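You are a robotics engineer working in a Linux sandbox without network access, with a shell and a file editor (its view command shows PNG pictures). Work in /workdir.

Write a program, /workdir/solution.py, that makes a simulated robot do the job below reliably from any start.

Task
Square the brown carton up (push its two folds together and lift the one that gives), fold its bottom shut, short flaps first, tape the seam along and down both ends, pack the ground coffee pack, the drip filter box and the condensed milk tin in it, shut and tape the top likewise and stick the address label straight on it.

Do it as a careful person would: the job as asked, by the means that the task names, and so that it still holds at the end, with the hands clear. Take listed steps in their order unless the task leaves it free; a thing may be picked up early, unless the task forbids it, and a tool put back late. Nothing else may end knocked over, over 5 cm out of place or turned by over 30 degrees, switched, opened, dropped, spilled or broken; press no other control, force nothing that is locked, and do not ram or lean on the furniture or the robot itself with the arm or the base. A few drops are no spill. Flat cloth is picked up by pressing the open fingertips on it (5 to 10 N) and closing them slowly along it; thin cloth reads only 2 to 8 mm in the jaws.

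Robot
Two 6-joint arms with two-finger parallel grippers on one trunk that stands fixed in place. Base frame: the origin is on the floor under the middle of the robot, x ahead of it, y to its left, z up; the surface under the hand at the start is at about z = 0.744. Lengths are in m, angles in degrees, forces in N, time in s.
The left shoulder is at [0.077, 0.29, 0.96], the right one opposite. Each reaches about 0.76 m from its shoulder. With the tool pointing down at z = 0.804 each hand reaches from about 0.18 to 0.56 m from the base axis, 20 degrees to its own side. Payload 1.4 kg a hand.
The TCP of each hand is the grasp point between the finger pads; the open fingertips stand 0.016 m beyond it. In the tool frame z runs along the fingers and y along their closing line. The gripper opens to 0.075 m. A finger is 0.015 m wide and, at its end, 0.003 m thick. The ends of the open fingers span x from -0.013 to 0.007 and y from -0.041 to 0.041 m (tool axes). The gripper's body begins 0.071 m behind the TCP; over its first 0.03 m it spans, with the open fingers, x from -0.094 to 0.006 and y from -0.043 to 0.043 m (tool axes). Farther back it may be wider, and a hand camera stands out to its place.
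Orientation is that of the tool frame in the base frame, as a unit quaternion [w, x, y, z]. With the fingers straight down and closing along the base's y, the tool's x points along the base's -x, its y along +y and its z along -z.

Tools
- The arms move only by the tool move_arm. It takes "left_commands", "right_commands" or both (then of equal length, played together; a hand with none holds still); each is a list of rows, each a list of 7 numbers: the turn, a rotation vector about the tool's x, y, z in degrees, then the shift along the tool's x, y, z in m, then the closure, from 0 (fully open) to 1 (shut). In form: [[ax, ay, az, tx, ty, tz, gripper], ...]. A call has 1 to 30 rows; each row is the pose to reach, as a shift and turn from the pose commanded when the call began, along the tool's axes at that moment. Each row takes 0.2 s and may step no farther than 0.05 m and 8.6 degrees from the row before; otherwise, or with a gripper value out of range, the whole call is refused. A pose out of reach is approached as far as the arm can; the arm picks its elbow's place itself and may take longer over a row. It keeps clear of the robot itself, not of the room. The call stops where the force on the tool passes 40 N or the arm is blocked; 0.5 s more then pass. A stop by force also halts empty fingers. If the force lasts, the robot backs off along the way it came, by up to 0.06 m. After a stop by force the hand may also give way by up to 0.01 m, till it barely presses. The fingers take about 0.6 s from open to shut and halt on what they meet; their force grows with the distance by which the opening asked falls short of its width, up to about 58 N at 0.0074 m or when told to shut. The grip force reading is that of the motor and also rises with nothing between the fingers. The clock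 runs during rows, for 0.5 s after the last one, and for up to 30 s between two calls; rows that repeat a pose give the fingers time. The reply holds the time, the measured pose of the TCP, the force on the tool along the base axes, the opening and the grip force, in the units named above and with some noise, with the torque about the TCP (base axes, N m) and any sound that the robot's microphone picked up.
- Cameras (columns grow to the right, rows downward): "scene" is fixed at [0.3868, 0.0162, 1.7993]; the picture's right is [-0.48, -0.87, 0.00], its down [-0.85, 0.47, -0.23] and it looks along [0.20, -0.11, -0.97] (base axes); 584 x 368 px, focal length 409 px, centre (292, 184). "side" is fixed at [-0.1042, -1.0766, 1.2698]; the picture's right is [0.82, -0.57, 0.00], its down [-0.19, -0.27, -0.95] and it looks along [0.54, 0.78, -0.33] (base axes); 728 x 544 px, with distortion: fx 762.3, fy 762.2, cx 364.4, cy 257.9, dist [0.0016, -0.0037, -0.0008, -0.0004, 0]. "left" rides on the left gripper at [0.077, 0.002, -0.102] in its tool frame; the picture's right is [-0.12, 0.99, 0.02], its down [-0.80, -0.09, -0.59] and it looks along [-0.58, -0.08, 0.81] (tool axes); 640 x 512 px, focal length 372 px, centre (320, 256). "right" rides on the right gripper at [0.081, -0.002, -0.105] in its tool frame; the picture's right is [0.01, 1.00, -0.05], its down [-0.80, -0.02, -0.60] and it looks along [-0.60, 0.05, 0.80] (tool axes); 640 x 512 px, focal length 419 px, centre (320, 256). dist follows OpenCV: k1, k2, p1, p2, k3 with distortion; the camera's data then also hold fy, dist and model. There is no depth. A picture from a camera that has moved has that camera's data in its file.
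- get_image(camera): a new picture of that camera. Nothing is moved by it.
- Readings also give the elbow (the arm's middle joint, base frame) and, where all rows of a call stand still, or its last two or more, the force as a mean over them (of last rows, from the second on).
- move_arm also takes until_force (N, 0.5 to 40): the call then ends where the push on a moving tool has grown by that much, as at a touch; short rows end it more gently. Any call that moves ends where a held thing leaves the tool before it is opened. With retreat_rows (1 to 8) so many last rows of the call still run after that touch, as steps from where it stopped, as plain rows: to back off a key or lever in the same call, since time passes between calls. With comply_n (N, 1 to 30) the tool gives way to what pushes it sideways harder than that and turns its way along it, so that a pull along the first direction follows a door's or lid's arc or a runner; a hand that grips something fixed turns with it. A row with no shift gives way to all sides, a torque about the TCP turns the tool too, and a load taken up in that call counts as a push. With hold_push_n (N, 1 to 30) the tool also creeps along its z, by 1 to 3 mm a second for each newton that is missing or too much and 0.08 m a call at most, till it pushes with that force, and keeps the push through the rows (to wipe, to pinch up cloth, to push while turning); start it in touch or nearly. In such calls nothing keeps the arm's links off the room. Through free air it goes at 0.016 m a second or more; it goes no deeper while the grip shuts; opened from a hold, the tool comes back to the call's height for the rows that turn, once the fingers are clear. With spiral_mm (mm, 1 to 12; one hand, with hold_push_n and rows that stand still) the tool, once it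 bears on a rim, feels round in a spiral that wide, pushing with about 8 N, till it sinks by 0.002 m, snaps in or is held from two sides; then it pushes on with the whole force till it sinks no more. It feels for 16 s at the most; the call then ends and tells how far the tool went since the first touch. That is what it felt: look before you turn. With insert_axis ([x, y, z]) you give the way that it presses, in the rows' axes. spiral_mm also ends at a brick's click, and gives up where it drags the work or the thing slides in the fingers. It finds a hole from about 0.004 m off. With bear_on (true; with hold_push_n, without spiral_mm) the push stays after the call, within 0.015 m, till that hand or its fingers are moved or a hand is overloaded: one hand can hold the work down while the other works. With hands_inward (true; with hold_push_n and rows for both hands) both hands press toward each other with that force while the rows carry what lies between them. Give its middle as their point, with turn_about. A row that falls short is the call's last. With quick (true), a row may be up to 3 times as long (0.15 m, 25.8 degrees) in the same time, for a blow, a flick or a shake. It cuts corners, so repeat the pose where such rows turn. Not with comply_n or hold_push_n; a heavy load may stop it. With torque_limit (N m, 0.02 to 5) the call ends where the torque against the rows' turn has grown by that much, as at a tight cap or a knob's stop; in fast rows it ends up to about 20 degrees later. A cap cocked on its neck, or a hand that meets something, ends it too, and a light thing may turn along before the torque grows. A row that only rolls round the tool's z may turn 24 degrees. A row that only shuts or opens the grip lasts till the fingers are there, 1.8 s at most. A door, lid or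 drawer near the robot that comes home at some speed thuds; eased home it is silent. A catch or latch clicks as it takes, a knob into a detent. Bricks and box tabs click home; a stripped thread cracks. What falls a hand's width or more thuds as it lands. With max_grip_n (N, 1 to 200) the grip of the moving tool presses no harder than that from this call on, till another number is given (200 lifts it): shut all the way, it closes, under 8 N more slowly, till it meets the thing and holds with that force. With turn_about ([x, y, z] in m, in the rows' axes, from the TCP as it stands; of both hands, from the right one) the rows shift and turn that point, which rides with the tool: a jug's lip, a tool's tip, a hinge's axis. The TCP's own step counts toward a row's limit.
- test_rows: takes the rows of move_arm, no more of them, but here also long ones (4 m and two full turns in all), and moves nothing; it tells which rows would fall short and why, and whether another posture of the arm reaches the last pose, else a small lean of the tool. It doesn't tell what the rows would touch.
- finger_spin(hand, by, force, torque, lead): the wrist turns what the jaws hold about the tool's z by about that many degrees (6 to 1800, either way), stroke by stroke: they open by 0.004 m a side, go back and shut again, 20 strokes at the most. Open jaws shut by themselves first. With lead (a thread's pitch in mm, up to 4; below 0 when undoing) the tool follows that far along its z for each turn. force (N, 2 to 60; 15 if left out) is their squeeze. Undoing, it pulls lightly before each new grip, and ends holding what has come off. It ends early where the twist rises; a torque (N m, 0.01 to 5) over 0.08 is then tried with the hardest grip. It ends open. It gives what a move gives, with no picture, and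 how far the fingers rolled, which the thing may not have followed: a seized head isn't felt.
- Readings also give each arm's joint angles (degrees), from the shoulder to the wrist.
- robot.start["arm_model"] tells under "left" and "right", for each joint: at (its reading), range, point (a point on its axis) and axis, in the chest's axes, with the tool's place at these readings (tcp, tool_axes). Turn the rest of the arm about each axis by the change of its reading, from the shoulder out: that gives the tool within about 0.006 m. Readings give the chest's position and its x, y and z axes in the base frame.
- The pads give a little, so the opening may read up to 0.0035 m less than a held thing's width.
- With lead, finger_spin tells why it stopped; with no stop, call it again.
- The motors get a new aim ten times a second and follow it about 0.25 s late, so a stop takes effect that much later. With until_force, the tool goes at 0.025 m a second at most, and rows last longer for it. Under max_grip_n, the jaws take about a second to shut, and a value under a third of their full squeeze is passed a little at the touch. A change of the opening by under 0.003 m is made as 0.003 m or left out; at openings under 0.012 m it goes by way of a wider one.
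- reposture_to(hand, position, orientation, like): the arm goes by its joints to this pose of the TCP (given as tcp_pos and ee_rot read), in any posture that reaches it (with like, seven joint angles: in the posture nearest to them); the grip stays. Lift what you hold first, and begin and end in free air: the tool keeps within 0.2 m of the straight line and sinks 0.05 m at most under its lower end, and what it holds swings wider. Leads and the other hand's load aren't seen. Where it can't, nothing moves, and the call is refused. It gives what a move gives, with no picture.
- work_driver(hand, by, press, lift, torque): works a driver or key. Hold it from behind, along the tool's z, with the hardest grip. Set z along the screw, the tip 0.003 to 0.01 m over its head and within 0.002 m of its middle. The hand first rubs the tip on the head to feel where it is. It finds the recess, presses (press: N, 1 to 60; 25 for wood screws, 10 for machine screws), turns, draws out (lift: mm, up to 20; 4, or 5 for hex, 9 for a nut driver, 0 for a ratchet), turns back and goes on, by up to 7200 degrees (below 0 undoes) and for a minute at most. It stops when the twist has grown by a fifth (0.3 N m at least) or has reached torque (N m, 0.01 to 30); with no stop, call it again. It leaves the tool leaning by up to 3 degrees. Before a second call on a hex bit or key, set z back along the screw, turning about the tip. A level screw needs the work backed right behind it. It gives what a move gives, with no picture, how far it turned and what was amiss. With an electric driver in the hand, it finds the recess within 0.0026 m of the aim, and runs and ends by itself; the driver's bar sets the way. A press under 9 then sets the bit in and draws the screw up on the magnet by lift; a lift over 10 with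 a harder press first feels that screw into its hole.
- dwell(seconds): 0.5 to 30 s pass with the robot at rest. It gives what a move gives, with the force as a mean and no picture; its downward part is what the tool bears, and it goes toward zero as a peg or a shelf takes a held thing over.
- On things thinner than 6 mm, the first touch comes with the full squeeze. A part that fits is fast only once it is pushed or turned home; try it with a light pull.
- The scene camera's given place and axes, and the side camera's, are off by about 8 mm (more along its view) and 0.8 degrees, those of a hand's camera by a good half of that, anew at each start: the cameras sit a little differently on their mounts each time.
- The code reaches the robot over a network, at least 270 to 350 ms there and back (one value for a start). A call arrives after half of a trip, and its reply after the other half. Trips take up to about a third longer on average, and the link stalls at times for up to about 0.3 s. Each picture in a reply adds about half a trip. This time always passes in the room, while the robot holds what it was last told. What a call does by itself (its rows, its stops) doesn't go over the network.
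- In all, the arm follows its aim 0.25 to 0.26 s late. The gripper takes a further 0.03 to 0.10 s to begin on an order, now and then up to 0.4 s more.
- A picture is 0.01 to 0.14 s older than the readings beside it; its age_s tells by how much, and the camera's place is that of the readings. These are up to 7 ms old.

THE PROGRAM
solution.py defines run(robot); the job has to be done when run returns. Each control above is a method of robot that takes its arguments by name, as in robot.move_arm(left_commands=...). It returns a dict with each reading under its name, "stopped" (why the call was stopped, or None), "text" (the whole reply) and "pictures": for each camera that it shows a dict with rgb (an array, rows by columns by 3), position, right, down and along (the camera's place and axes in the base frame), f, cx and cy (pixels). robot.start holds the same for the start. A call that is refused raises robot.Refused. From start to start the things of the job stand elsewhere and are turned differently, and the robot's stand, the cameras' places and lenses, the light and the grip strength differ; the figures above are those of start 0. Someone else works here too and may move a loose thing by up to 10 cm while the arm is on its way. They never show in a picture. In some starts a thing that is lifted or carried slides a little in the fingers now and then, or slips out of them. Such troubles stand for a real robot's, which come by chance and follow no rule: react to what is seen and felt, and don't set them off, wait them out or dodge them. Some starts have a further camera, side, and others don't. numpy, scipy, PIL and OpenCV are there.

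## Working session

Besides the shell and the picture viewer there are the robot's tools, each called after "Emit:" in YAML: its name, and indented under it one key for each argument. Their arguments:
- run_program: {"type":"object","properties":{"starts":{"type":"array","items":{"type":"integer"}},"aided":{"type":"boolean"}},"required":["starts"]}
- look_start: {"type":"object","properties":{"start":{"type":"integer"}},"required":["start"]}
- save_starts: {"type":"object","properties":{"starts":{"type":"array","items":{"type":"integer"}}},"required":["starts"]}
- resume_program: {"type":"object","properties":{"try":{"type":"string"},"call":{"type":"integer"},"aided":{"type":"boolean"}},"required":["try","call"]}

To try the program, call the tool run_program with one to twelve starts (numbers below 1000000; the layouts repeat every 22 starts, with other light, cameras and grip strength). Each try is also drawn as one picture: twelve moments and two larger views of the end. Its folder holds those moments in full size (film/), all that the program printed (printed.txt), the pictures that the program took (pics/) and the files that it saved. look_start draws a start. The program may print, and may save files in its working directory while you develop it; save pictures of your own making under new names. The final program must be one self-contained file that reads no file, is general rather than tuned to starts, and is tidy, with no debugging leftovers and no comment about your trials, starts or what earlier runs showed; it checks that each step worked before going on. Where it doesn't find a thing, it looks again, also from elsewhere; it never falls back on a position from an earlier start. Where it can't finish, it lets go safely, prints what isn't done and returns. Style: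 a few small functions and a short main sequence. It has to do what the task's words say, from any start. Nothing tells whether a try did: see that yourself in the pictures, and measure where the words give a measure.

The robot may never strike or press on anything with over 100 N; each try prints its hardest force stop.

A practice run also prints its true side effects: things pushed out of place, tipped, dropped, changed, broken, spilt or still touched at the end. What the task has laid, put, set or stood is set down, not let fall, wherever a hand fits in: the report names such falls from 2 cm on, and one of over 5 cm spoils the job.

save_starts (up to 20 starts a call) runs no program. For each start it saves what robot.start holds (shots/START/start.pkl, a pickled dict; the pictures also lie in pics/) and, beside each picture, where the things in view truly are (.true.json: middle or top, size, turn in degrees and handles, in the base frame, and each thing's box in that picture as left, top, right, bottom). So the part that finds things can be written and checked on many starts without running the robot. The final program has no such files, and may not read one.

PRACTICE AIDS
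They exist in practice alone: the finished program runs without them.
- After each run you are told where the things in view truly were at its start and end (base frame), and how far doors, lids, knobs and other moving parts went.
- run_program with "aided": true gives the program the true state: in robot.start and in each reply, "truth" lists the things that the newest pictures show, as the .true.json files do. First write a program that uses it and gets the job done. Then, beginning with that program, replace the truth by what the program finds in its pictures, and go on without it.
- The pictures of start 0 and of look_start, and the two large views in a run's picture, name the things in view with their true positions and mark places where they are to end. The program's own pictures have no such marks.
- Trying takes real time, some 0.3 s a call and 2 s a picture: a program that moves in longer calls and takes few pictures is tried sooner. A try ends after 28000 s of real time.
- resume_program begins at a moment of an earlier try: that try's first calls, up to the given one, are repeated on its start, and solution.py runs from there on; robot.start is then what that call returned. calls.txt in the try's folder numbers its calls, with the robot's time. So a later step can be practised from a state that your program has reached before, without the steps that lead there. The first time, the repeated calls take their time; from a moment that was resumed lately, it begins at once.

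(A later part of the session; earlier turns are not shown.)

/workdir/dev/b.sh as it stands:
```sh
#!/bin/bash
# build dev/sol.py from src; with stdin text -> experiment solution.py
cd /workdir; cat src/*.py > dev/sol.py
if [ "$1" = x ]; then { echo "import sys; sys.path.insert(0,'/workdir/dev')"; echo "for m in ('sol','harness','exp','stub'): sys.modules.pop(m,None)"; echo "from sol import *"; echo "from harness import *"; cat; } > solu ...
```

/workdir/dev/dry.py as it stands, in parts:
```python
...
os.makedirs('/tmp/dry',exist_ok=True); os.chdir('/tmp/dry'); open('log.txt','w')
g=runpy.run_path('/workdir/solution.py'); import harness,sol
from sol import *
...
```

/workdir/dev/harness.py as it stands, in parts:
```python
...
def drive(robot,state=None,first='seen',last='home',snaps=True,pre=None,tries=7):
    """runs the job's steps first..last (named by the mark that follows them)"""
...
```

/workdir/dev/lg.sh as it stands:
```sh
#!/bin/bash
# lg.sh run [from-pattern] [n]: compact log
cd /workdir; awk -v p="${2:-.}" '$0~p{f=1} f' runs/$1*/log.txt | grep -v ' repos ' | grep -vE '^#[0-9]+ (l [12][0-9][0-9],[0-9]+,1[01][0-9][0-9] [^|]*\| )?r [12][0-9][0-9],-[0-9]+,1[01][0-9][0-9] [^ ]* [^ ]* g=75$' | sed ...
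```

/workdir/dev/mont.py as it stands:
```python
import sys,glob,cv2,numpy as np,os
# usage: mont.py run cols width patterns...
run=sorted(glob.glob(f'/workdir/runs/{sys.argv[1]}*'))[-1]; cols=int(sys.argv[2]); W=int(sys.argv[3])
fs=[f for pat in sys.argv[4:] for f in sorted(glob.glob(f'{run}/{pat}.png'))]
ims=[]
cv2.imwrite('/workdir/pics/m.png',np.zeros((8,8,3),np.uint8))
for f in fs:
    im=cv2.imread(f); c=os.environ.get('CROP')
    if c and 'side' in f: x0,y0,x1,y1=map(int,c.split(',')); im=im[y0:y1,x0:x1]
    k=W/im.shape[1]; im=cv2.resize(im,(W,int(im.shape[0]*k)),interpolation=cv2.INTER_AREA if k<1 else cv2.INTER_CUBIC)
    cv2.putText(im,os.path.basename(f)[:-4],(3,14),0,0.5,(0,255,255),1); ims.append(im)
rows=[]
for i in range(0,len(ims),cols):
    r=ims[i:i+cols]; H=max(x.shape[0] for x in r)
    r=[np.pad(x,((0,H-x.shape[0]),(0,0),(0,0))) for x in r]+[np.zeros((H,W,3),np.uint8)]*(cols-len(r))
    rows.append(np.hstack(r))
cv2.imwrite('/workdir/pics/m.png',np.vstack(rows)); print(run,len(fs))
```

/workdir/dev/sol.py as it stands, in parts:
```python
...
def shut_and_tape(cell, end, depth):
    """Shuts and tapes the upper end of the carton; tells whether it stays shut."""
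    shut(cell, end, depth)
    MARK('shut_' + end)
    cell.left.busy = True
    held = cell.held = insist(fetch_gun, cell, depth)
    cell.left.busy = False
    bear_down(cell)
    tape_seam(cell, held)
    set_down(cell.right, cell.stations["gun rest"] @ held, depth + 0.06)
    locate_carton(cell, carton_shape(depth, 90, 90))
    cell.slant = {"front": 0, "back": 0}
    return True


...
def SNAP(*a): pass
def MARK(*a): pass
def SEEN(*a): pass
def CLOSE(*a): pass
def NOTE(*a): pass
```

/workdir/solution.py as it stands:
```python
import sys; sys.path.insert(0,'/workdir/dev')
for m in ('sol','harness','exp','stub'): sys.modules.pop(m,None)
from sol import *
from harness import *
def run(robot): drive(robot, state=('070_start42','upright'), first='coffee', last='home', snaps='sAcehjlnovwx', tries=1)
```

View /workdir/runs/071_start42/film.png

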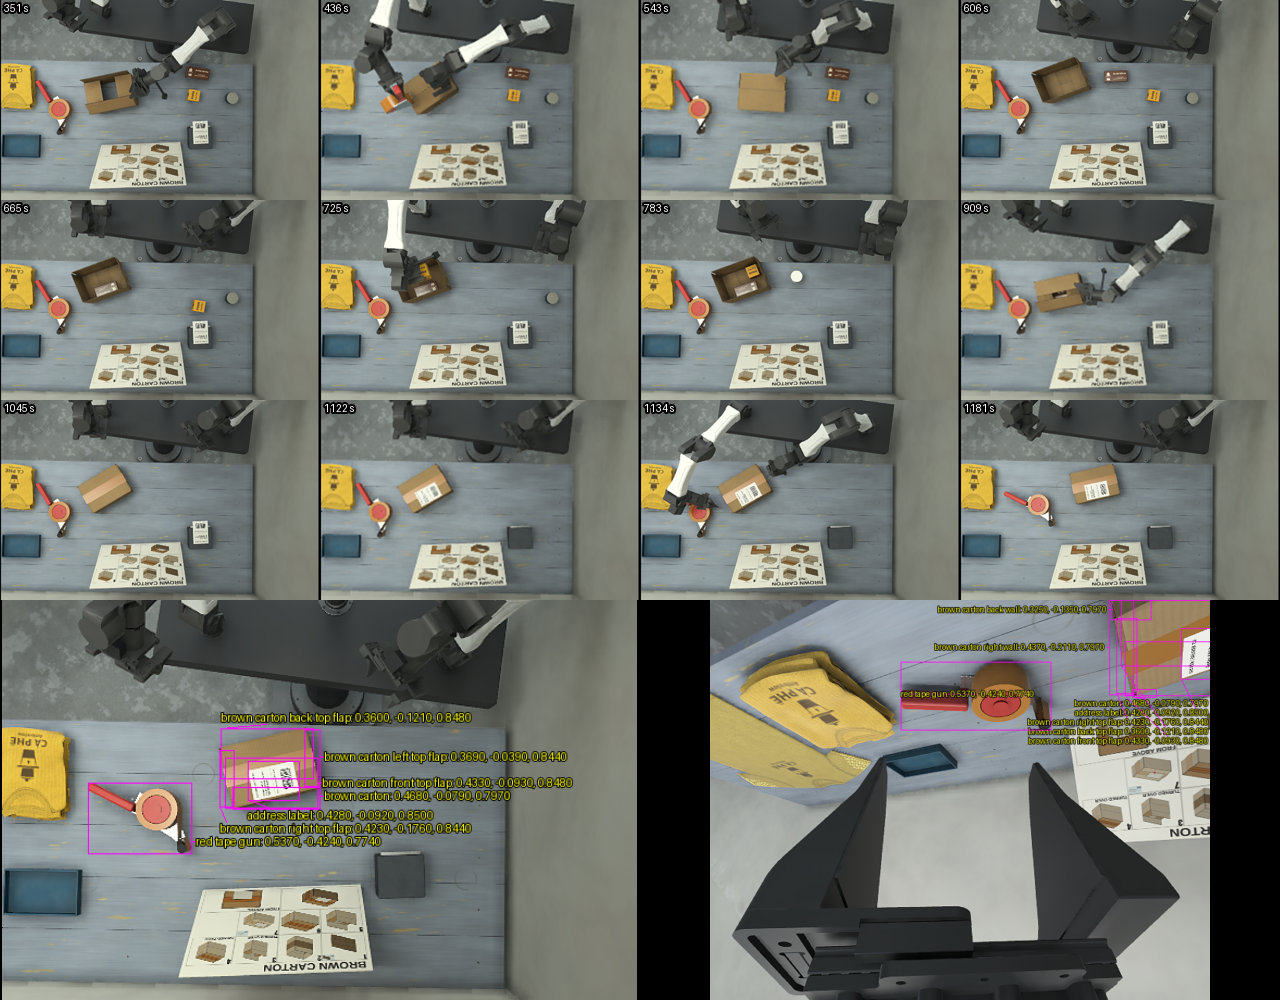

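```bash
cd /workdir; dev/lg.sh 071 'MARK coffee' 400 | cut -c1-150
```

```text
MARK coffee 322
  SEEN carton 403,-263 -62 0 q=0.92 err 5,1,2/0 [471,-229,797 yaw -62 tilt 90] btf=1 lw=88
  SEEN drip f 411,207 87 55,55,68 q=0.87 err 3,0/-1 true 57,57,68
#331 l 407,207,908 d=-3,0,0/1 F=0,0,1 g=75
#332 l 410,207,849 d=0,0,0/0 F=0,1,1 g=75
  CLOSE 50,31 0 q=0.83
  NOTE STOPPED pack it has been moved
#334 l 415,206,1014 d=4,-1,1/1 F=0,-1,0 g=75
  SEEN carton 403,-262 -62 0 q=0.92 err 4,1,2/0 [471,-229,797 yaw -62 tilt 90] btf=1 lw=88
  SEEN drip f 462,241 87 55,56,69 q=0.86 err 4,0/-1 true 57,57,68
#343 l 462,241,911 d=0,1,1/0 F=0,0,1 g=75
#344 l 462,241,849 d=0,0,0/0 F=1,0,2 g=75
  CLOSE -2,-3 0 q=0.82
#346 l 460,239,805 d=-1,2,0/1 F=0,0,2 g=75
#347 l 462,239,803 d=1,2,-1/1 F=2,0,2 g=56
#348 l 464,239,902 d=3,2,-2/1 F=0,0,-2 g=56
#349 l 334,0,905 d=-1,0,0/0 F=-5,3,-2 g=56
#350 l 333,0,830 d=-2,0,1/0 F=0,1,1 g=56
#351 l 334,-1,805 d=-1,-1,0/0 F=0,0,1 g=56
#352 l 336,-3,968 d=1,-3,-1/1 F=0,-1,-1 g=75
  SEEN carton 404,-263 -62 -2 q=0.92 err 6,1,2/0 [471,-229,797 yaw -62 tilt 90] btf=1 lw=88
  SEEN drip f 336,0 90 55,55,68 q=0.89 err 2,0/0 true 57,57,68
#361 r 334,-2,910 d=-2,-2,2/0 F=-1,-1,1 g=75
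#362 r 335,1,849 d=-1,1,1/1 F=-1,-1,1 g=75
  CLOSE 1,0 0 q=0.87
#364 r 336,0,804 d=-1,0,0/1 F=0,0,2 g=75
#365 r 337,2,802 d=1,2,-2/1 F=-3,-5,1 g=56
#366 r 337,-1,1013 d=0,0,-1/1 F=1,0,-2 g=56
#367 r 376,-235,1017 d=-1,-3,-2/1 F=4,0,1 g=56
  CLOSE -5,6 1 q=0.76
#369 r 347,-224,868 d=-2,-1,0/1 F=5,1,-2 g=56
#370 r 349,-224,819 d=1,-1,0/1 F=0,0,1 g=56
   s [471,-229,797 yaw -62 tilt 90] btf=1 lw=88
#372 r 358,-226,863 d=1,0,-1/1 F=1,1,-1 g=68
#373 r 376,-232,999 d=-1,0,0/0 F=0,0,-1 g=68
MARK drip 373
  SEEN carton 402,-265 -62 0 q=0.92 err 6,1,2/0 [470,-230,797 yaw -62 tilt 90] lw=88
  SEEN conden 399,407 0 57,57,62 q=0.42 err 5,2/-7 true 59,59,60
#382 l 398,405,902 d=0,-2,-1/1 F=1,0,1 g=75
#383 l 399,405,842 d=0,-2,-1/1 F=-1,-1,3 g=75
#384 l 400,407,843 d=1,-2,-1/1 F=-4,-2,0 g=75
  CLOSE -4,-1 1 q=0.56
#386 l 394,407,799 d=-1,-2,1/1 F=0,-1,2 g=75
#387 l 394,406,797 d=0,-2,-2/1 F=2,0,1 g=58
#388 l 398,407,896 d=3,-2,-2/1 F=1,0,-5 g=58
#389 l 335,0,897 d=0,0,-1/1 F=-6,5,-4 g=58
#390 l 334,2,822 d=-1,2,-1/1 F=-1,1,-1 g=58
#391 l 335,1,798 d=0,1,0/1 F=0,0,1 g=58
#392 l 338,-3,963 d=3,-3,-1/1 F=0,-1,-2 g=75
  SEEN carton 402,-264 -63 0 q=0.92 err 5,0,2/-1 [470,-230,797 yaw -62 tilt 90] lw=88
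  SEEN conden 339,1 64 59,57,61 q=0.46 err 4,0/-35 true 59,59,60
#401 r 339,2,901 d=-1,1,-1/1 F=-1,-2,0 g=75
#402 r 339,2,842 d=-1,1,0/1 F=1,0,1 g=75
  CLOSE 0,1 9 q=0.63
#404 r 338,2,797 d=-1,0,0/1 F=0,0,2 g=75
#405 r 338,3,795 d=-1,1,-2/1 F=1,1,1 g=58
#406 r 337,3,1004 d=-2,1,-2/1 F=1,-1,-4 g=58
#407 r 396,-276,1010 d=-1,-1,-1/1 F=2,0,-2 g=58
  CLOSE -2,4 1 q=0.72
#409 r 380,-288,861 d=-1,0,0/1 F=0,0,-1 g=58
#410 r 382,-290,810 d=1,-2,-1/1 F=0,0,0 g=58
   s [470,-230,797 yaw -62 tilt 90] lw=88
#412 r 387,-286,856 d=1,-2,0/1 F=1,0,-2 g=71
#413 r 398,-275,991 d=0,0,-1/0 F=0,0,-1 g=71
MARK tin 413
  SEEN carton 401,-263 -62 0 q=0.90 err 4,0,2/0 [470,-231,797 yaw -62 tilt 90] lw=88
#418 r 450,-428,970 d=0,0,0/1 F=2,-2,1 g=0
#419 l 276,-185,960 d=0,1,0/1 F=-2,5,-1 g=75
#420 l 303,-237,904 d=1,-1,1/1 F=-3,3,1 g=3
#421 l 355,-227,903 d=-2,0,1/1 F=-4,7,1 g=3
#422 l 354,-229,905 d=-6,6,-6/2 F=-4,5,0 g=3 | r 424,-360,899 d=3,-4,0/1 F=4,-4,4 g=0
   A [524,-249,798 yaw -72 tilt 90] lw=87 rtf=47
#424 l 356,-228,903 d=-1,-1,0/1 F=2,-4,6 g=3 | r 442,-405,918 d=0,0,1/1 F=-6,3,0 g=0
#425 l 357,-228,903 d=0,-1,0/1 F=0,1,0 g=3 | r 450,-339,861 d=-5,10,5/3 F=0,2,4 g=0
   A [525,-251,798 yaw -72 tilt 90] lw=87 rtf=89
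#427 r 476,-366,970 d=5,-2,0/2 F=-5,2,-2 g=0
#428 l 361,-125,953 d=-1,1,-3/1 F=4,-3,1 g=0
#429 r 387,-324,952 d=-1,0,0/1 F=4,-2,1 g=52
#430 r 387,-324,901 d=0,0,-2/1 F=4,-2,6 g=3
#431 l 387,-204,906 d=6,-6,10/2 F=-4,5,4 g=0 | r 386,-323,902 d=3,-8,-4/3 F=1,-1,2 g=3
   A [525,-251,797 yaw -72 tilt 90] ltf=37 lw=87 rtf=45
#433 l 372,-160,913 d=2,-3,0/1 F=3,-6,1 g=0 | r 387,-326,902 d=0,-2,-1/1 F=3,-1,1 g=3
#434 l 424,-199,860 d=13,-17,20/6 F=0,-3,6 g=0 | r 387,-325,902 d=0,-2,-1/1 F=-5,3,-2 g=3
   A [525,-250,797 yaw -72 tilt 90] ltf=92 lw=87 rtf=45
#436 r 391,-327,956 d=4,-3,-2/1 F=0,0,-2 g=75
#437 r 445,-298,957 d=-1,0,0/1 F=-6,2,-2 g=75
#438 r 427,-261,851 d=-10,11,5/4 F=-2,3,4 g=74
   c [525,-251,797 yaw -72 tilt 90] ltf=95 lw=87 rtf=85
#440 l 471,-100,917 d=-2,4,-6/2 F=0,0,2 g=52
#441 l 492,-157,906 d=1,0,1/1 F=-2,3,0 g=3
#442 l 459,-167,894 d=4,2,4/5 F=1,-2,4 g=3
#443 r 406,-338,964 d=3,0,-1/1 F=0,1,-2 g=75
#445 l 438,-174,856 d=1,1,0/2 F=-1,2,3 g=3
   e [533,-246,797 yaw -69 tilt 90] ftf=81 ltf=89 rtf=89
#447 l 454,-171,890 d=0,-1,0/1 F=1,-2,-3 g=38
#448 l 424,-119,899 d=-1,0,-5/1 F=2,-4,-1 g=38
#449 l 329,-150,922 d=-2,0,-2/1 F=1,-2,-2 g=52
#450 l 350,-203,906 d=2,1,1/1 F=-2,2,2 g=3
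#451 l 407,-186,857 d=5,0,2/2 F=-4,4,4 g=3
#452 l 355,-187,868 d=2,0,1/1 F=3,-3,-1 g=3
#453 r 433,-314,889 d=-4,1,2/1 F=0,1,1 g=0
#455 l 359,-185,857 d=4,1,0/1 F=0,0,1 g=3 | r 438,-314,867 d=1,6,9/2 F=-1,0,17 g=0
#456 l 338,-140,857 d=-1,0,-3/2 F=1,-2,-3 g=12
#457 l 410,-204,944 d=3,-7,5/2 F=-4,4,0 g=75
#459 l 407,-209,870 d=10,-1,8/3 F=1,-2,7 g=75
#460 l 403,-206,854 d=29,-30,38/11 F=-2,5,23 g=75
#461 r 442,-314,949 d=5,1,-1/1 F=1,0,-2 g=0
   h [501,-206,797 yaw -51 tilt 90] btf=90 ftf=86 ltf=90 rtf=90
MARK shut_top 462
  SEEN red ta 548,-507 40  q=0.89 err -1,1/1
  SEEN carton 437,-245 -51 -1 q=0.95 err -2,1,2/0 [501,-206,797 yaw -51 tilt 90] btf=90 ftf=87 ltf=90 rtf=90
#469 r 501,-569,870 d=-1,0,1/1 F=-5,5,0 g=75
#471 r 500,-570,809 d=-1,-1,0/1 F=0,-1,2 g=75
  CLOSE 3,2 1 q=0.65
#473 r 516,-555,768 d=-1,0,0/0 F=-2,1,3 g=75
#474 r 517,-555,767 d=1,-1,-1/0 F=-1,-1,3 g=22
#475 r 520,-556,937 d=3,-1,4/1 F=2,-2,-5 g=22
#476 l 406,-204,853 d=25,-33,37/11 F=-1,2,24 g=75
#477 r 554,-386,1114 d=-1,0,4/0 F=4,-3,-4 g=22
#478 r 520,-345,981 d=-4,2,-1/2 F=4,-2,-4 g=22
#480 r 493,-312,1063 d=1,-1,7/2 F=4,-2,-4 g=22
#481 r 466,-278,1061 d=10,-2,17/5 F=3,-2,2 g=22 rip, rip
   j [501,-206,797 yaw -51 tilt 90] btf=90 ftf=90 ltf=90 rtf=90
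      roller 33,-4,11 axis -1,-57,1 lean 6 gun err 5,4,4
#483 l 450,-149,885 d=4,0,2/1 F=-6,4,0 g=0
#484 l 447,-151,849 d=12,-24,44/13 F=1,0,20 g=0
#485 r 339,-118,1033 d=11,-1,24/6 F=1,-1,4 g=22 rip, rip, rip
#486 r 290,-58,1007 d=6,-7,12/6 F=0,-4,-1 g=22 rip, rip
   l [501,-206,797 yaw -51 tilt 90] btf=90 ftf=90 ltf=90 rtf=90
      roller -99,-4,12 axis 0,-57,1 lean 52 gun err 4,1,1
#488 r 277,-38,969 d=-4,16,4/7 F=-6,6,-1 g=22 rip
#489 r 278,-38,929 d=-2,18,6/8 F=-7,6,1 g=22
   n [501,-206,797 yaw -51 tilt 90] btf=90 ftf=90 ltf=90 rtf=90
      roller -119,1,-63 axis -1,-57,-1 lean 54 gun err 1,1,0
#491 r 300,-63,955 d=2,1,5/1 F=0,1,-8 g=22
#492 r 292,-54,1110 d=2,1,8/2 F=0,0,-7 g=22 snap
   o [501,-206,797 yaw -51 tilt 90] btf=90 ftf=90 ltf=90 rtf=90
      roller -185,8,67 axis 0,-57,-2 lean 25 gun err -1,-1,-3
#494 l 490,-120,897 d=5,-3,4/2 F=-6,3,0 g=0
#495 l 228,302,1115 d=1,0,0/0 F=0,-1,1 g=0
#497 r 555,-389,1118 d=1,-3,9/2 F=-5,2,-8 g=22
#498 r 555,-388,1118 d=0,-2,8/2 F=-3,2,-6 g=22
#499 r 519,-552,940 d=3,-1,8/2 F=-6,6,-6 g=22
#500 r 519,-551,800 d=2,1,7/1 F=1,0,-2 g=22
#501 r 523,-552,779 d=7,0,11/2 F=-1,0,0 g=22
#502 r 503,-563,929 d=0,0,-1/0 F=4,-2,0 g=75
  SEEN carton 438,-248 -52 -1 q=0.92 err 1,1,2/-1 [501,-206,797 yaw -51 tilt 90] btf=90 ftf=90 ltf=90 rtf=90
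MARK top 506
  SEEN carton 439,-246 -52 -1 q=0.91 err 0,2,2/-1 [501,-206,797 yaw -51 tilt 90] btf=90 ftf=90 ltf=90 rtf=90
  CLOSE 33,-40 1 q=-0.24
  SEEN addres 593,262 -80  q=0.67 err 2,-1/0
  NOTE label grip -1 0.6
#517 l 474,242,927 d=-1,0,-1/0 F=-1,0,2 g=38
#518 l 494,244,838 d=1,-1,-1/1 F=-3,0,3 g=38
  CLOSE -2,1 0 q=0.64
#521 l 542,251,830 d=5,-1,9/2 F=-5,-1,6 g=0
#522 l 478,242,891 d=0,0,0/0 F=4,0,-3 g=0
   v [501,-206,797 yaw -51 tilt 90] btf=90 ftf=90 ltf=90 rtf=90
#524 l 480,242,974 d=2,0,3/1 F=0,1,-2 g=0
#525 l 440,-198,955 d=-2,-2,1/1 F=-3,4,0 g=0
   w [501,-206,797 yaw -51 tilt 90] btf=90 ftf=90 ltf=90 rtf=90
#527 l 430,-183,865 d=-1,-1,1/1 F=1,-2,3 g=0
#528 r 483,-269,926 d=-1,0,0/1 F=2,0,1 g=0
#529 r 482,-271,862 d=-1,3,5/1 F=-3,1,7 g=0
   x [501,-206,797 yaw -51 tilt 90] btf=90 ftf=90 ltf=90 rtf=90
#531 l 407,-151,864 d=0,0,0/1 F=2,-4,-2 g=11
#532 l 230,301,1117 d=3,-2,2/1 F=-1,0,-3 g=12
#534 r 440,-250,865 d=-3,1,1/1 F=0,-1,-1 g=0
#535 r 448,-187,865 d=-2,2,1/1 F=0,0,2 g=0
#536 r 449,-187,885 d=0,2,0/1 F=0,0,-2 g=0
#537 r 450,-188,964 d=1,1,-1/1 F=1,-1,-2 g=0
  SEEN carton 438,-248 -52 -1 q=0.79 err 1,1,2/-1 [501,-206,797 yaw -51 tilt 90] btf=90 ftf=90 ltf=90 rtf=90
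  CLOSE 0,5 1 q=0.87
MARK label 543
  SEEN carton 438,-247 -52 -1 q=0.75 err 0,0,2/-1 [501,-206,797 yaw -51 tilt 90] btf=90 ftf=90 ltf=90 rtf=90
#548 l 338,-121,824 d=-3,-1,-1/1 F=-3,3,2 g=0 | r 546,-387,817 d=0,-1,0/0 F=-4,2,1 g=0
  CLOSE -2,2 1 q=0.79
#550 l 359,-145,830 d=-16,16,-21/7 F=-7,9,1 g=0 | r 506,-350,819 d=17,-14,-7/7 F=2,-7,1 g=0
#551 l 351,20,830 d=-11,18,-22/7 F=0,5,-2 g=0 | r 431,-221,824 d=9,-15,-12/6 F=5,-10,-4 g=0
#552 l 339,66,923 d=3,-3,3/1 F=-1,-1,-3 g=0 | r 455,-272,916 d=1,-1,-2/1 F=1,0,-2 g=0
  SEEN carton 395,-101 -69 -1 q=0.74 err 1,1,2/0 [468,-79,797 yaw -69 tilt 90] btf=90 ftf=90 ltf=90 rtf=90
MARK way 556
  SEEN red ta 564,-501 40  q=0.87 err 1,1/1 old
#561 r 525,-559,873 d=0,-1,1/0 F=-2,2,0 g=75
#562 r 524,-558,811 d=0,0,-1/1 F=-6,4,0 g=75
  CLOSE -1,-2 1 q=0.74
#564 r 527,-553,768 d=-1,0,0/1 F=0,-1,2 g=75
#565 r 528,-555,767 d=0,-2,-1/1 F=-8,5,1 g=22
#566 r 531,-557,829 d=2,-2,2/1 F=1,-2,-7 g=22
#567 r 530,-479,834 d=3,2,7/1 F=0,0,-3 g=22
#568 r 527,-478,797 d=0,1,6/1 F=0,0,-2 g=22
#569 r 530,-480,772 d=2,0,5/1 F=-2,2,-2 g=22
#570 r 528,-489,930 d=3,-1,-1/0 F=5,-4,1 g=75
  SEEN red ta 533,-416 72  q=0.80 err 0,2/1
MARK home 574
MARK end 574
```

```bash
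cd /workdir; ls runs/071_start42 | grep png | tail -32 | tr '\n' ' '; python3 dev/mont.py 071 3 640 '523_*' '554_*' '555_*' '530_*' '504_*' '540_*'
```

```text
509_p_left.png 510_p_right.png 511_p_scene.png 512_p_right.png 514_p_scene.png 515_p_left.png 516_p_right.png 519_p_left.png 520_p_scene.png 523_v_side.png 526_w_side.png 530_x_side.png 539_p_scene.png 540_p_left.png 541_p_right.png 542_p_scene.png 543_p_right.png 545_p_scene.png 546_p_left.png 547_p_right.png 549_p_scene.png 554_p_scene.png 555_p_left.png 556_p_right.png 558_p_scene.png 559_p_left.png 560_p_right.png 563_p_right.png 572_p_scene.png 573_p_left.png 574_p_right.png film.png /workdir/runs/071_start42 6
```

View /workdir/pics/m.png

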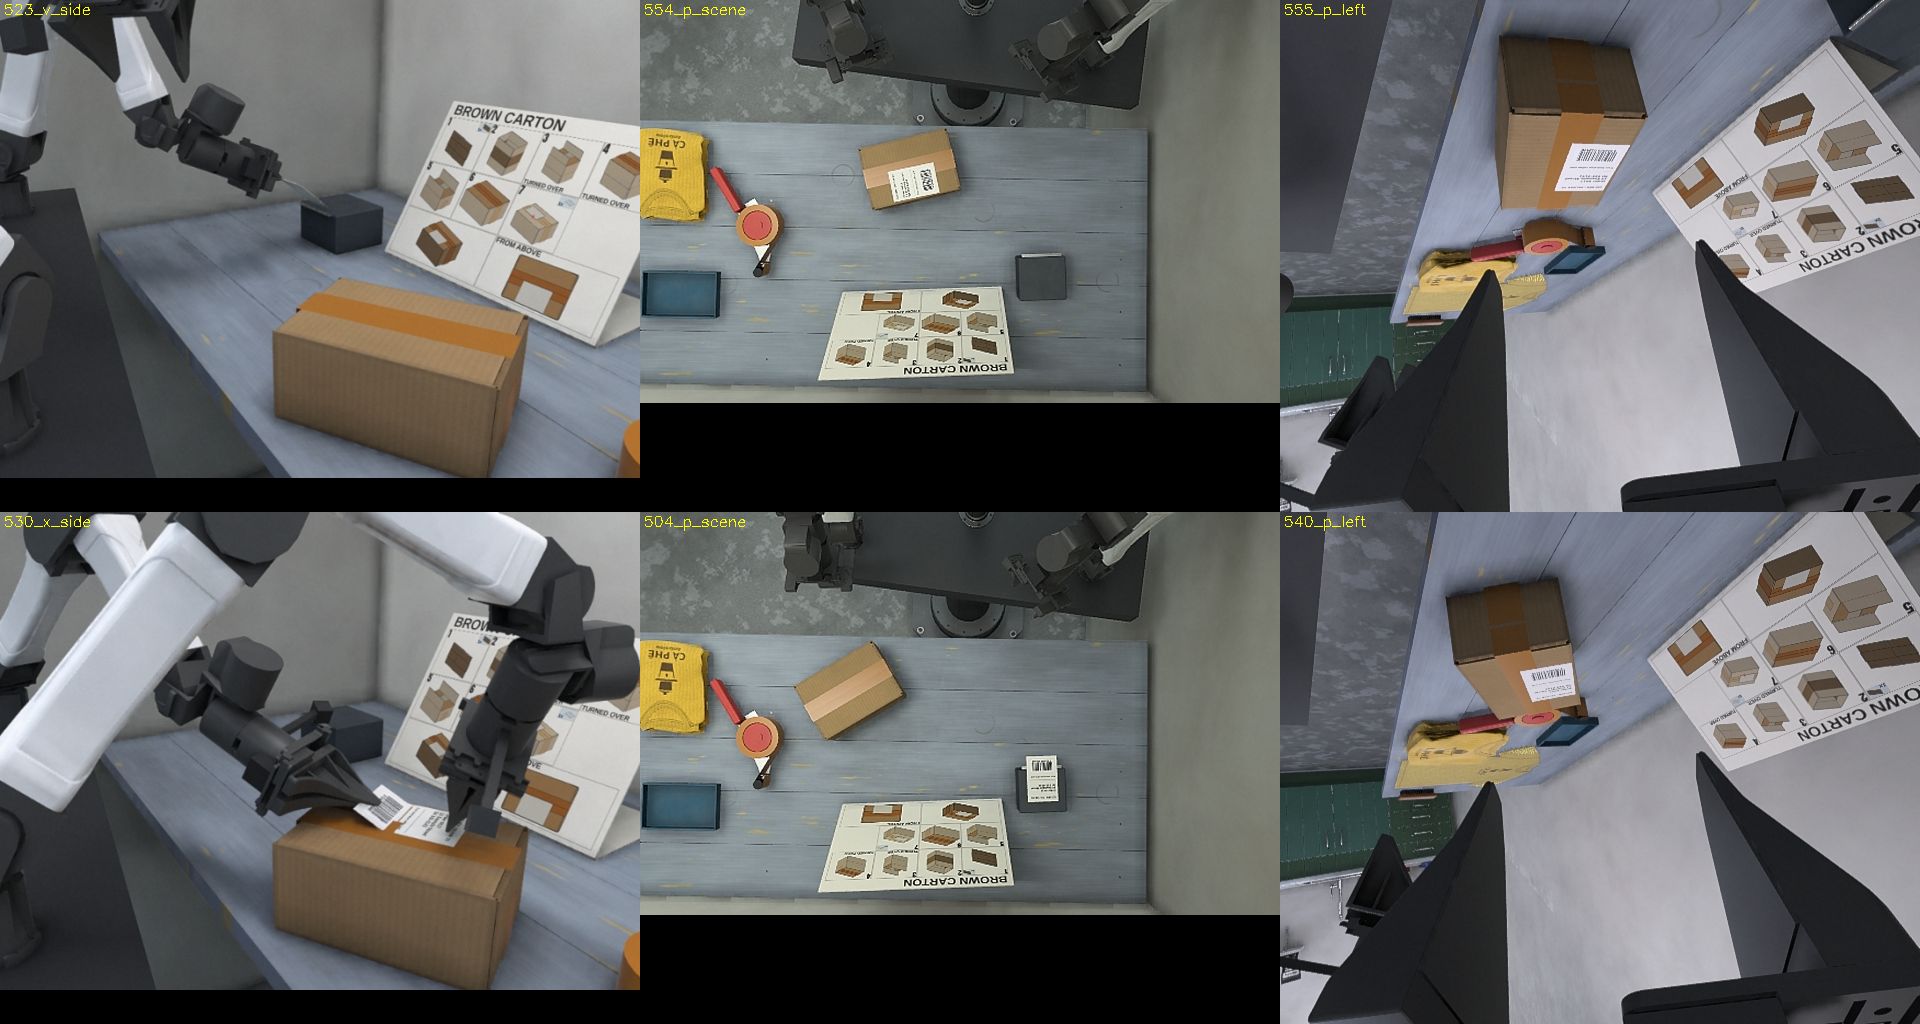

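```bash
cd /workdir/dev; cat > final.py <<'E'
import glob,re
s=''.join(open(f).read() for f in sorted(glob.glob('/workdir/src/*.py')) if 'z_dev' not in f)
s=re.sub(r'^ *(SNAP|MARK|SEEN|CLOSE|NOTE)\(.*\n','',s,flags=re.M).replace('cell.held = ','')
s=re.sub(r'\b(quality|merit)_\b','_',s)
open('/workdir/solution.py','w').write(s.rstrip()+'\n'); compile(s,'s','exec'); print(s.count('\n'),'lines')
E
cat dry2.py; (OMP_NUM_THREADS=1 python3 dry2.py 0 1 2 3 4 5 6 7 8 9 10 > /tmp/d1.txt 2>&1 &  OMP_NUM_THREADS=1 python3 dry2.py 11 12 13 14 15 16 17 18 19 20 21 > /tmp/d2.txt 2>&1; wait); cat /tmp/d1.txt /tmp/d2.txt | cut -c1-220
```

```text
"""whole job on an ideal robot and world; prints the worst margins by step"""
from p2 import *
import sol; from exp import balls,gapb
REC=[]
def fmove(ways,speed=.18,spin=36,**o):
    import traceback
    fn=[f for f in traceback.extract_stack() if f.filename.endswith('sol.py') and f.name not in('go','fly','settle','lift')][-1]
    for row in plan_rows(ways,.18,36):
        for a in ways:
            a.aim,a.grip=row[a]; a.wanted=np.clip(a.solve(a.aim),JOINT_LOW,JOINT_HIGH); a.reading=a.command=a.chain(a.wanted)[0]; a.gap=.003 if fn.name=='pinch' else .055
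        REC.append((f'{fn.name}:{fn.lineno}',{x:x.aim for x in a.pair},list(ways)))
    return 'rip'
sol.move=fmove; sol.expect_unmoved=lambda *a:None; sol.span=lambda c:.355; sol.Cell.look=lambda *a:None
W={}
sol.match=lambda pics,shape,g,*a:(g[0][0],(),W.get('q',1))
def fcarton(c,shape,*g):
    c.survey(c.carton.p)
    if W.pop('no',0): return False
    if g: c.carton=g[0]
    k=shape()[0][1]; c.things['carton']=Thing(c.carton@Pose((k.min(0)+k.max(0))/2),np.ptp(k,axis=0)); return True
sol.find_carton=fcarton
def seen(c,k,f): c.survey(c.things[k].pose.p); return f(c.things[k])
sol.find_goods=lambda c,n:seen(c,n,lambda t:t); sol.find_gun=lambda c:seen(c,'gun',lambda t:t.pose@GUN.pose.inverse()); sol.find_label=lambda c:seen(c,'feeder',lambda t:t.pose@FEEDER.pose.inverse())
f=lambda p:I([*p.p[:2]*1000,heading(p.R[:,0])])
def wrapf(name,after):
    o=getattr(sol,name)
    def g(*a): r=o(*a); after(r,*a); return r
    g.__name__=name; setattr(sol,name,g)
OUT=[]
def a1(r,c,st): c.things['gun']=GUN.at(c.stations[st])
wrapf('bring_gun',a1)
def a2(r,c,n,w): W['shift']=r; OUT.append(n[:4]+(':NONE' if not r[0] else ':'+r[0].side[0]+f(r[2])))
wrapf('plan_shift',a2)
def a3(r,c,n,w):
    if r: c.things[n].pose=W['shift'][2]
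wrapf('shift_goods',a3)
def a4(r,c,g): c.carton=g
wrapf('drag_flat',a4)
wrapf('plan_squaring',lambda r,c:OUT.append(f'flat {f(r[0])} m{r[1]:.2f}'))
wrapf('plan_gun_rest',lambda r,*a:OUT.append(f'rest {f(GUN.at(r[0]).pose)} m{r[1]:.2f}'))
wrapf('slide',lambda r,c,g,y,*a:y or OUT.append('slide '+f(g)))
sol.NOTE=lambda k,*a:OUT.append(f'{k} {a[-1]:.2f}') if k in('raising','label grip') and a[-1]<.3 else k=='STOPPED' and OUT.append(f'STOP {a}')
def worst(c):
    w={}
    def up(k,v,lim,at):
        if v<lim: w[k]=min(w.get(k,(9e9,)),(round(v),at))
    for at,poses,moving in REC:
        B={a:balls(a,a.chain(np.clip(a.joints(p),JOINT_LOW,JOINT_HIGH))[0]) for a,p in poses.items()}
        up('arms',gapb(*B.values())*1000,-8,at)
        for a in moving:
            q=a.joints(poses[a]); m=np.minimum(q-JOINT_LOW,JOINT_HIGH-q); up(f'{a.side[0]}q{m.argmin()}',m.min(),-1,at)
            for k,t,lim in [('trunk',TRUNK,-14)]+[('leaf',t,-8) for t in c.fixtures[1:]]+[('feed',c.things['feeder'],-12)]: up(a.side[0]+k,(t.distances(B[a][8:-2,:3])-B[a][8:-2,3]).min()*1000,lim,at)
    REC.clear(); return ' '.join(f'{k}{v}@{at}' for k,(v,at) in w.items())
def go(s):
    c,T,pic=pickle.load(open('/workdir/dev/lay.pkl','rb'))[s]; OUT.clear(); t=time.time()
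    for n,(_,step,*args) in list(zip(NAMES,sol.job()))[1:]:
      try:
        if n=='tube': W['no']=1; step(c,*args); c.carton=c.carton@Pose(-.04*X)@LYING
        elif n in('inverted','upright'): step(c,*args); c.carton=c.stations[args[0]]+args[1]*Z
        elif n=='lying': step(c); c.carton=c.stations['tip']@Pose(.024*Y)@LYING
        elif n=='label': W['q']=0; step(c); W['q']=1
        else: insist(step,c,*args)
      except Failed as e: OUT.append(f'FAILED {e}')
      w=worst(c)
      if w: OUT.append(f'[{n}: {w}]')
    return f'{s} ({time.time()-t:.0f}s) '+'; '.join(OUT)
if __name__=='__main__':
    from multiprocessing import Pool
    for r in Pool(2).map(go,[int(x) for x in sys.argv[1:]] or list(pickle.load(open('/workdir/dev/lay.pkl','rb')))): print(r)
0 (44s) rest 550,-550,30 m0.59; flat 390,-160,-104 m0.48; [bottom: rq3-2@fold_short_flaps:1417 lq2-3@press_shut:1480]; [lying: rq5-5@slide:1343 rq3-4@tip_over:1362]; grou:l460,-50,160; drip:l435,0,-140; cond:l435,-25,0
1 (49s) rest 550,-550,30 m0.75; flat 450,-120,-88 m0.26; grou:l435,200,80; cond:l535,275,0; [bottom: rq3-1@fold_short_flaps:1417]; [lying: rq5-6@slide:1343 rq3-4@tip_over:1362]; grou:l435,25,-60; drip:l435,-25,40; cond:l
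2 (53s) rest 575,-500,40 m0.69; flat 430,-100,-112 m0.24; drip:l460,175,0; raising 0.24; [lying: rq5-5@slide:1343 rq3-3@tip_over:1362]; grou:l385,-50,40; drip:l360,-25,0; cond:l360,-25,0; slide 400,-140,-90; [way: rq5-5@
3 (47s) rest 550,-525,30 m0.64; flat 450,-120,-112 m0.39; [tube: lq3-13@park:661 lq2-15@square_up:1267]; [inverted: lq2-9@stand_up:1327]; [bottom: rq3-1@fold_short_flaps:1417]; [lying: rq5-5@slide:1343 rq3-4@tip_over:136
4 (49s) rest 425,-600,10 m0.66; flat 390,-120,-112 m0.28; drip:l410,175,120; [lying: rq3-6@slide:1343]; drip:l335,-50,40; cond:l335,-75,0
5 (48s) rest 175,-550,-20 m0.74; flat 410,-160,-104 m0.25; grou:l585,150,-20; [bottom: rq3-2@fold_short_flaps:1417 lq2-5@press_shut:1480]; [lying: rq3-8@slide:1343]; [upright: rq3-1@survey:680]; grou:l410,-25,40; drip:l4
6 (56s) rest 550,-525,40 m0.65; flat 410,-140,-112 m0.27; raising 0.27; [lying: rq3-6@slide:1343]; [upright: rq3-3@survey:680]; grou:l360,-50,20; drip:l335,-75,20; cond:l335,-75,60; slide 420,-160,-70; [way: rq3-5@slide:
7 (45s) rest 550,-550,30 m0.65; flat 430,-120,-104 m0.33; grou:l435,175,80; [bottom: rq3-2@fold_short_flaps:1417 lq2-5@press_shut:1480]; [lying: rq5-5@slide:1343 rq3-5@tip_over:1362]; [upright: rq3-1@survey:680]; grou:l4
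8 (49s) rest 550,-600,20 m-0.11; flat 410,-160,-96 m0.30; drip:l660,200,160; raising 0.30; [bottom: rq3-1@fold_short_flaps:1417]; [lying: rq5-5@slide:1343 rq3-4@tip_over:1362]; grou:l460,-25,120; drip:l435,-50,80; cond:l
9 (39s) rest 550,-550,30 m0.59; flat 430,-180,-104 m0.32; [room: rq2-6@let_go:1021 rq3-3@survey:680]; [bottom: rq3-7@pick:1005]; [lying: rq3-10@slide:1343]; [upright: rq3-3@survey:680]; grou:l385,-50,60; [coffee: rq3-2@p
10 (55s) rest 600,-400,60 m0.12; flat 430,-40,-112 m0.38; [room: rq2-5@set_down:1032]; [tube: lq3-2@raise_walls:1303]; [bottom: rq2-5@pick:1006]; [lying: rq3-5@slide:1343 rq5-3@slide:1343]; [upright: rq3-2@survey:680]; g
11 (49s) rest 450,-600,20 m0.59; flat 430,-80,-112 m0.28; drip:l560,275,0; [room: arms-25@drag_flat:1249]; [lying: rq5-6@slide:1343 rq3-2@tip_over:1362]; grou:l435,-25,0; drip:l410,-25,120; cond:l410,-50,40; slide 420,-1
12 (55s) rest 175,-525,20 m0.72; flat 430,-80,-112 m0.14; grou:l585,175,0; drip:l635,275,160; cond:l660,100,-140; [room: lq2-4@set_down:1030]; [tube: lq2-1@square_up:1267]; [lying: rq3-6@slide:1343 rleaf-24@slide:1343]; 
13 (73s) rest 150,-625,-40 m-0.04; flat 410,-100,-112 m0.23; grou:l535,175,60; cond:l585,275,60; [room: rtrunk-22@drag_flat:1249]; [bottom: rq5-3@fetch_gun:1549]; [lying: rq3-10@slide:1343 rleaf-23@slide:1343]; grou:l360
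14 (55s) rest 550,-575,30 m0.67; flat 450,-40,-112 m0.11; grou:l460,250,60; drip:l660,225,140; [lying: rq3-5@slide:1343 rq5-3@slide:1343]; grou:l435,-25,60; drip:l435,-50,80; cond:l435,-25,160; [tin: lq3-7@set_down:1030]
15 (48s) rest 550,-500,40 m0.61; flat 430,-100,-112 m0.60; [bottom: rq3-2@fold_short_flaps:1417 lq2-5@press_shut:1480]; [lying: rq5-5@slide:1343 rq3-5@tip_over:1362]; [upright: rq3-1@survey:680]; grou:l410,0,80; drip:l38
16 (47s) rest 575,-500,40 m0.70; flat 430,-180,-104 m0.18; raising 0.18; [lying: rq3-5@slide:1343 rq5-3@slide:1343]; grou:l435,-25,0; drip:l435,-25,-140; cond:l410,-25,0
17 (55s) rest 450,-600,20 m0.72; flat 410,-100,-112 m0.23; grou:l560,225,-140; drip:l410,175,0; [lying: rq3-5@slide:1343 rq5-3@slide:1343]; grou:l385,-25,60; drip:l385,-50,20; cond:l385,-50,20
18 (50s) rest 500,-600,30 m0.71; flat 430,-80,-112 m0.28; drip:l410,200,60; [lying: rq3-5@slide:1343 rq5-3@slide:1343]; [upright: rq3-1@survey:680]; grou:l385,0,80; drip:l385,-50,20; cond:l385,-50,0
19 (36s) rest 600,-475,40 m0.64; flat 410,-120,-104 m0.37; [inverted: lq3-3@stand_up:1324]; [lying: rq3-5@slide:1343 rq5-3@slide:1343]; grou:l385,0,100; drip:l385,-50,100; [tin: rq3-7@pick:1005 rq2-9@stow:1586]; slide 46
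20 (41s) rest 525,-525,30 m0.33; flat 430,-120,-104 m0.58; [bottom: rq3-1@fold_short_flaps:1417]; [lying: rq5-6@slide:1343 rq3-4@tip_over:1362]; grou:l335,-25,100; drip:l335,-50,0; cond:l335,-25,0; slide 380,-100,-100; [
21 (42s) rest 575,-500,40 m0.70; flat 410,-220,-104 m0.18; [tube: lq2-5@square_up:1267 lq3-3@park:661]; raising 0.18; [lying: rq3-5@slide:1343 rq5-3@slide:1343]; grou:l410,0,60; drip:l385,-25,0; cond:l385,-25,0; slide 42
```

```bash
cd /workdir; cat dev/sum.sh; dev/b.sh x <<'E'
def run(robot): drive(robot, snaps='qsAcehjlnotuvx', tries=2)
E
```

```text
#!/bin/bash
# sum.sh [runprefix] [pattern]: notable log lines of all starts of a run
cd /workdir; r=${1:-$(ls runs | tail -1 | cut -c1-3)}
for d in runs/${r}*; do echo -n "${d#*start}: "; grep -E "${2:-FAILED|MARK|NOTE|OOR|leant|thud|crack}" $d/log.txt | sed -E 's/^(#[0-9]+( repos)?).*g=-?[0-9]+/\1/; s/MARK |NOTE //' | uniq | cut -c1-${W:-90} | tr -s ' ' | tr '\n' ';'; echo; done
```

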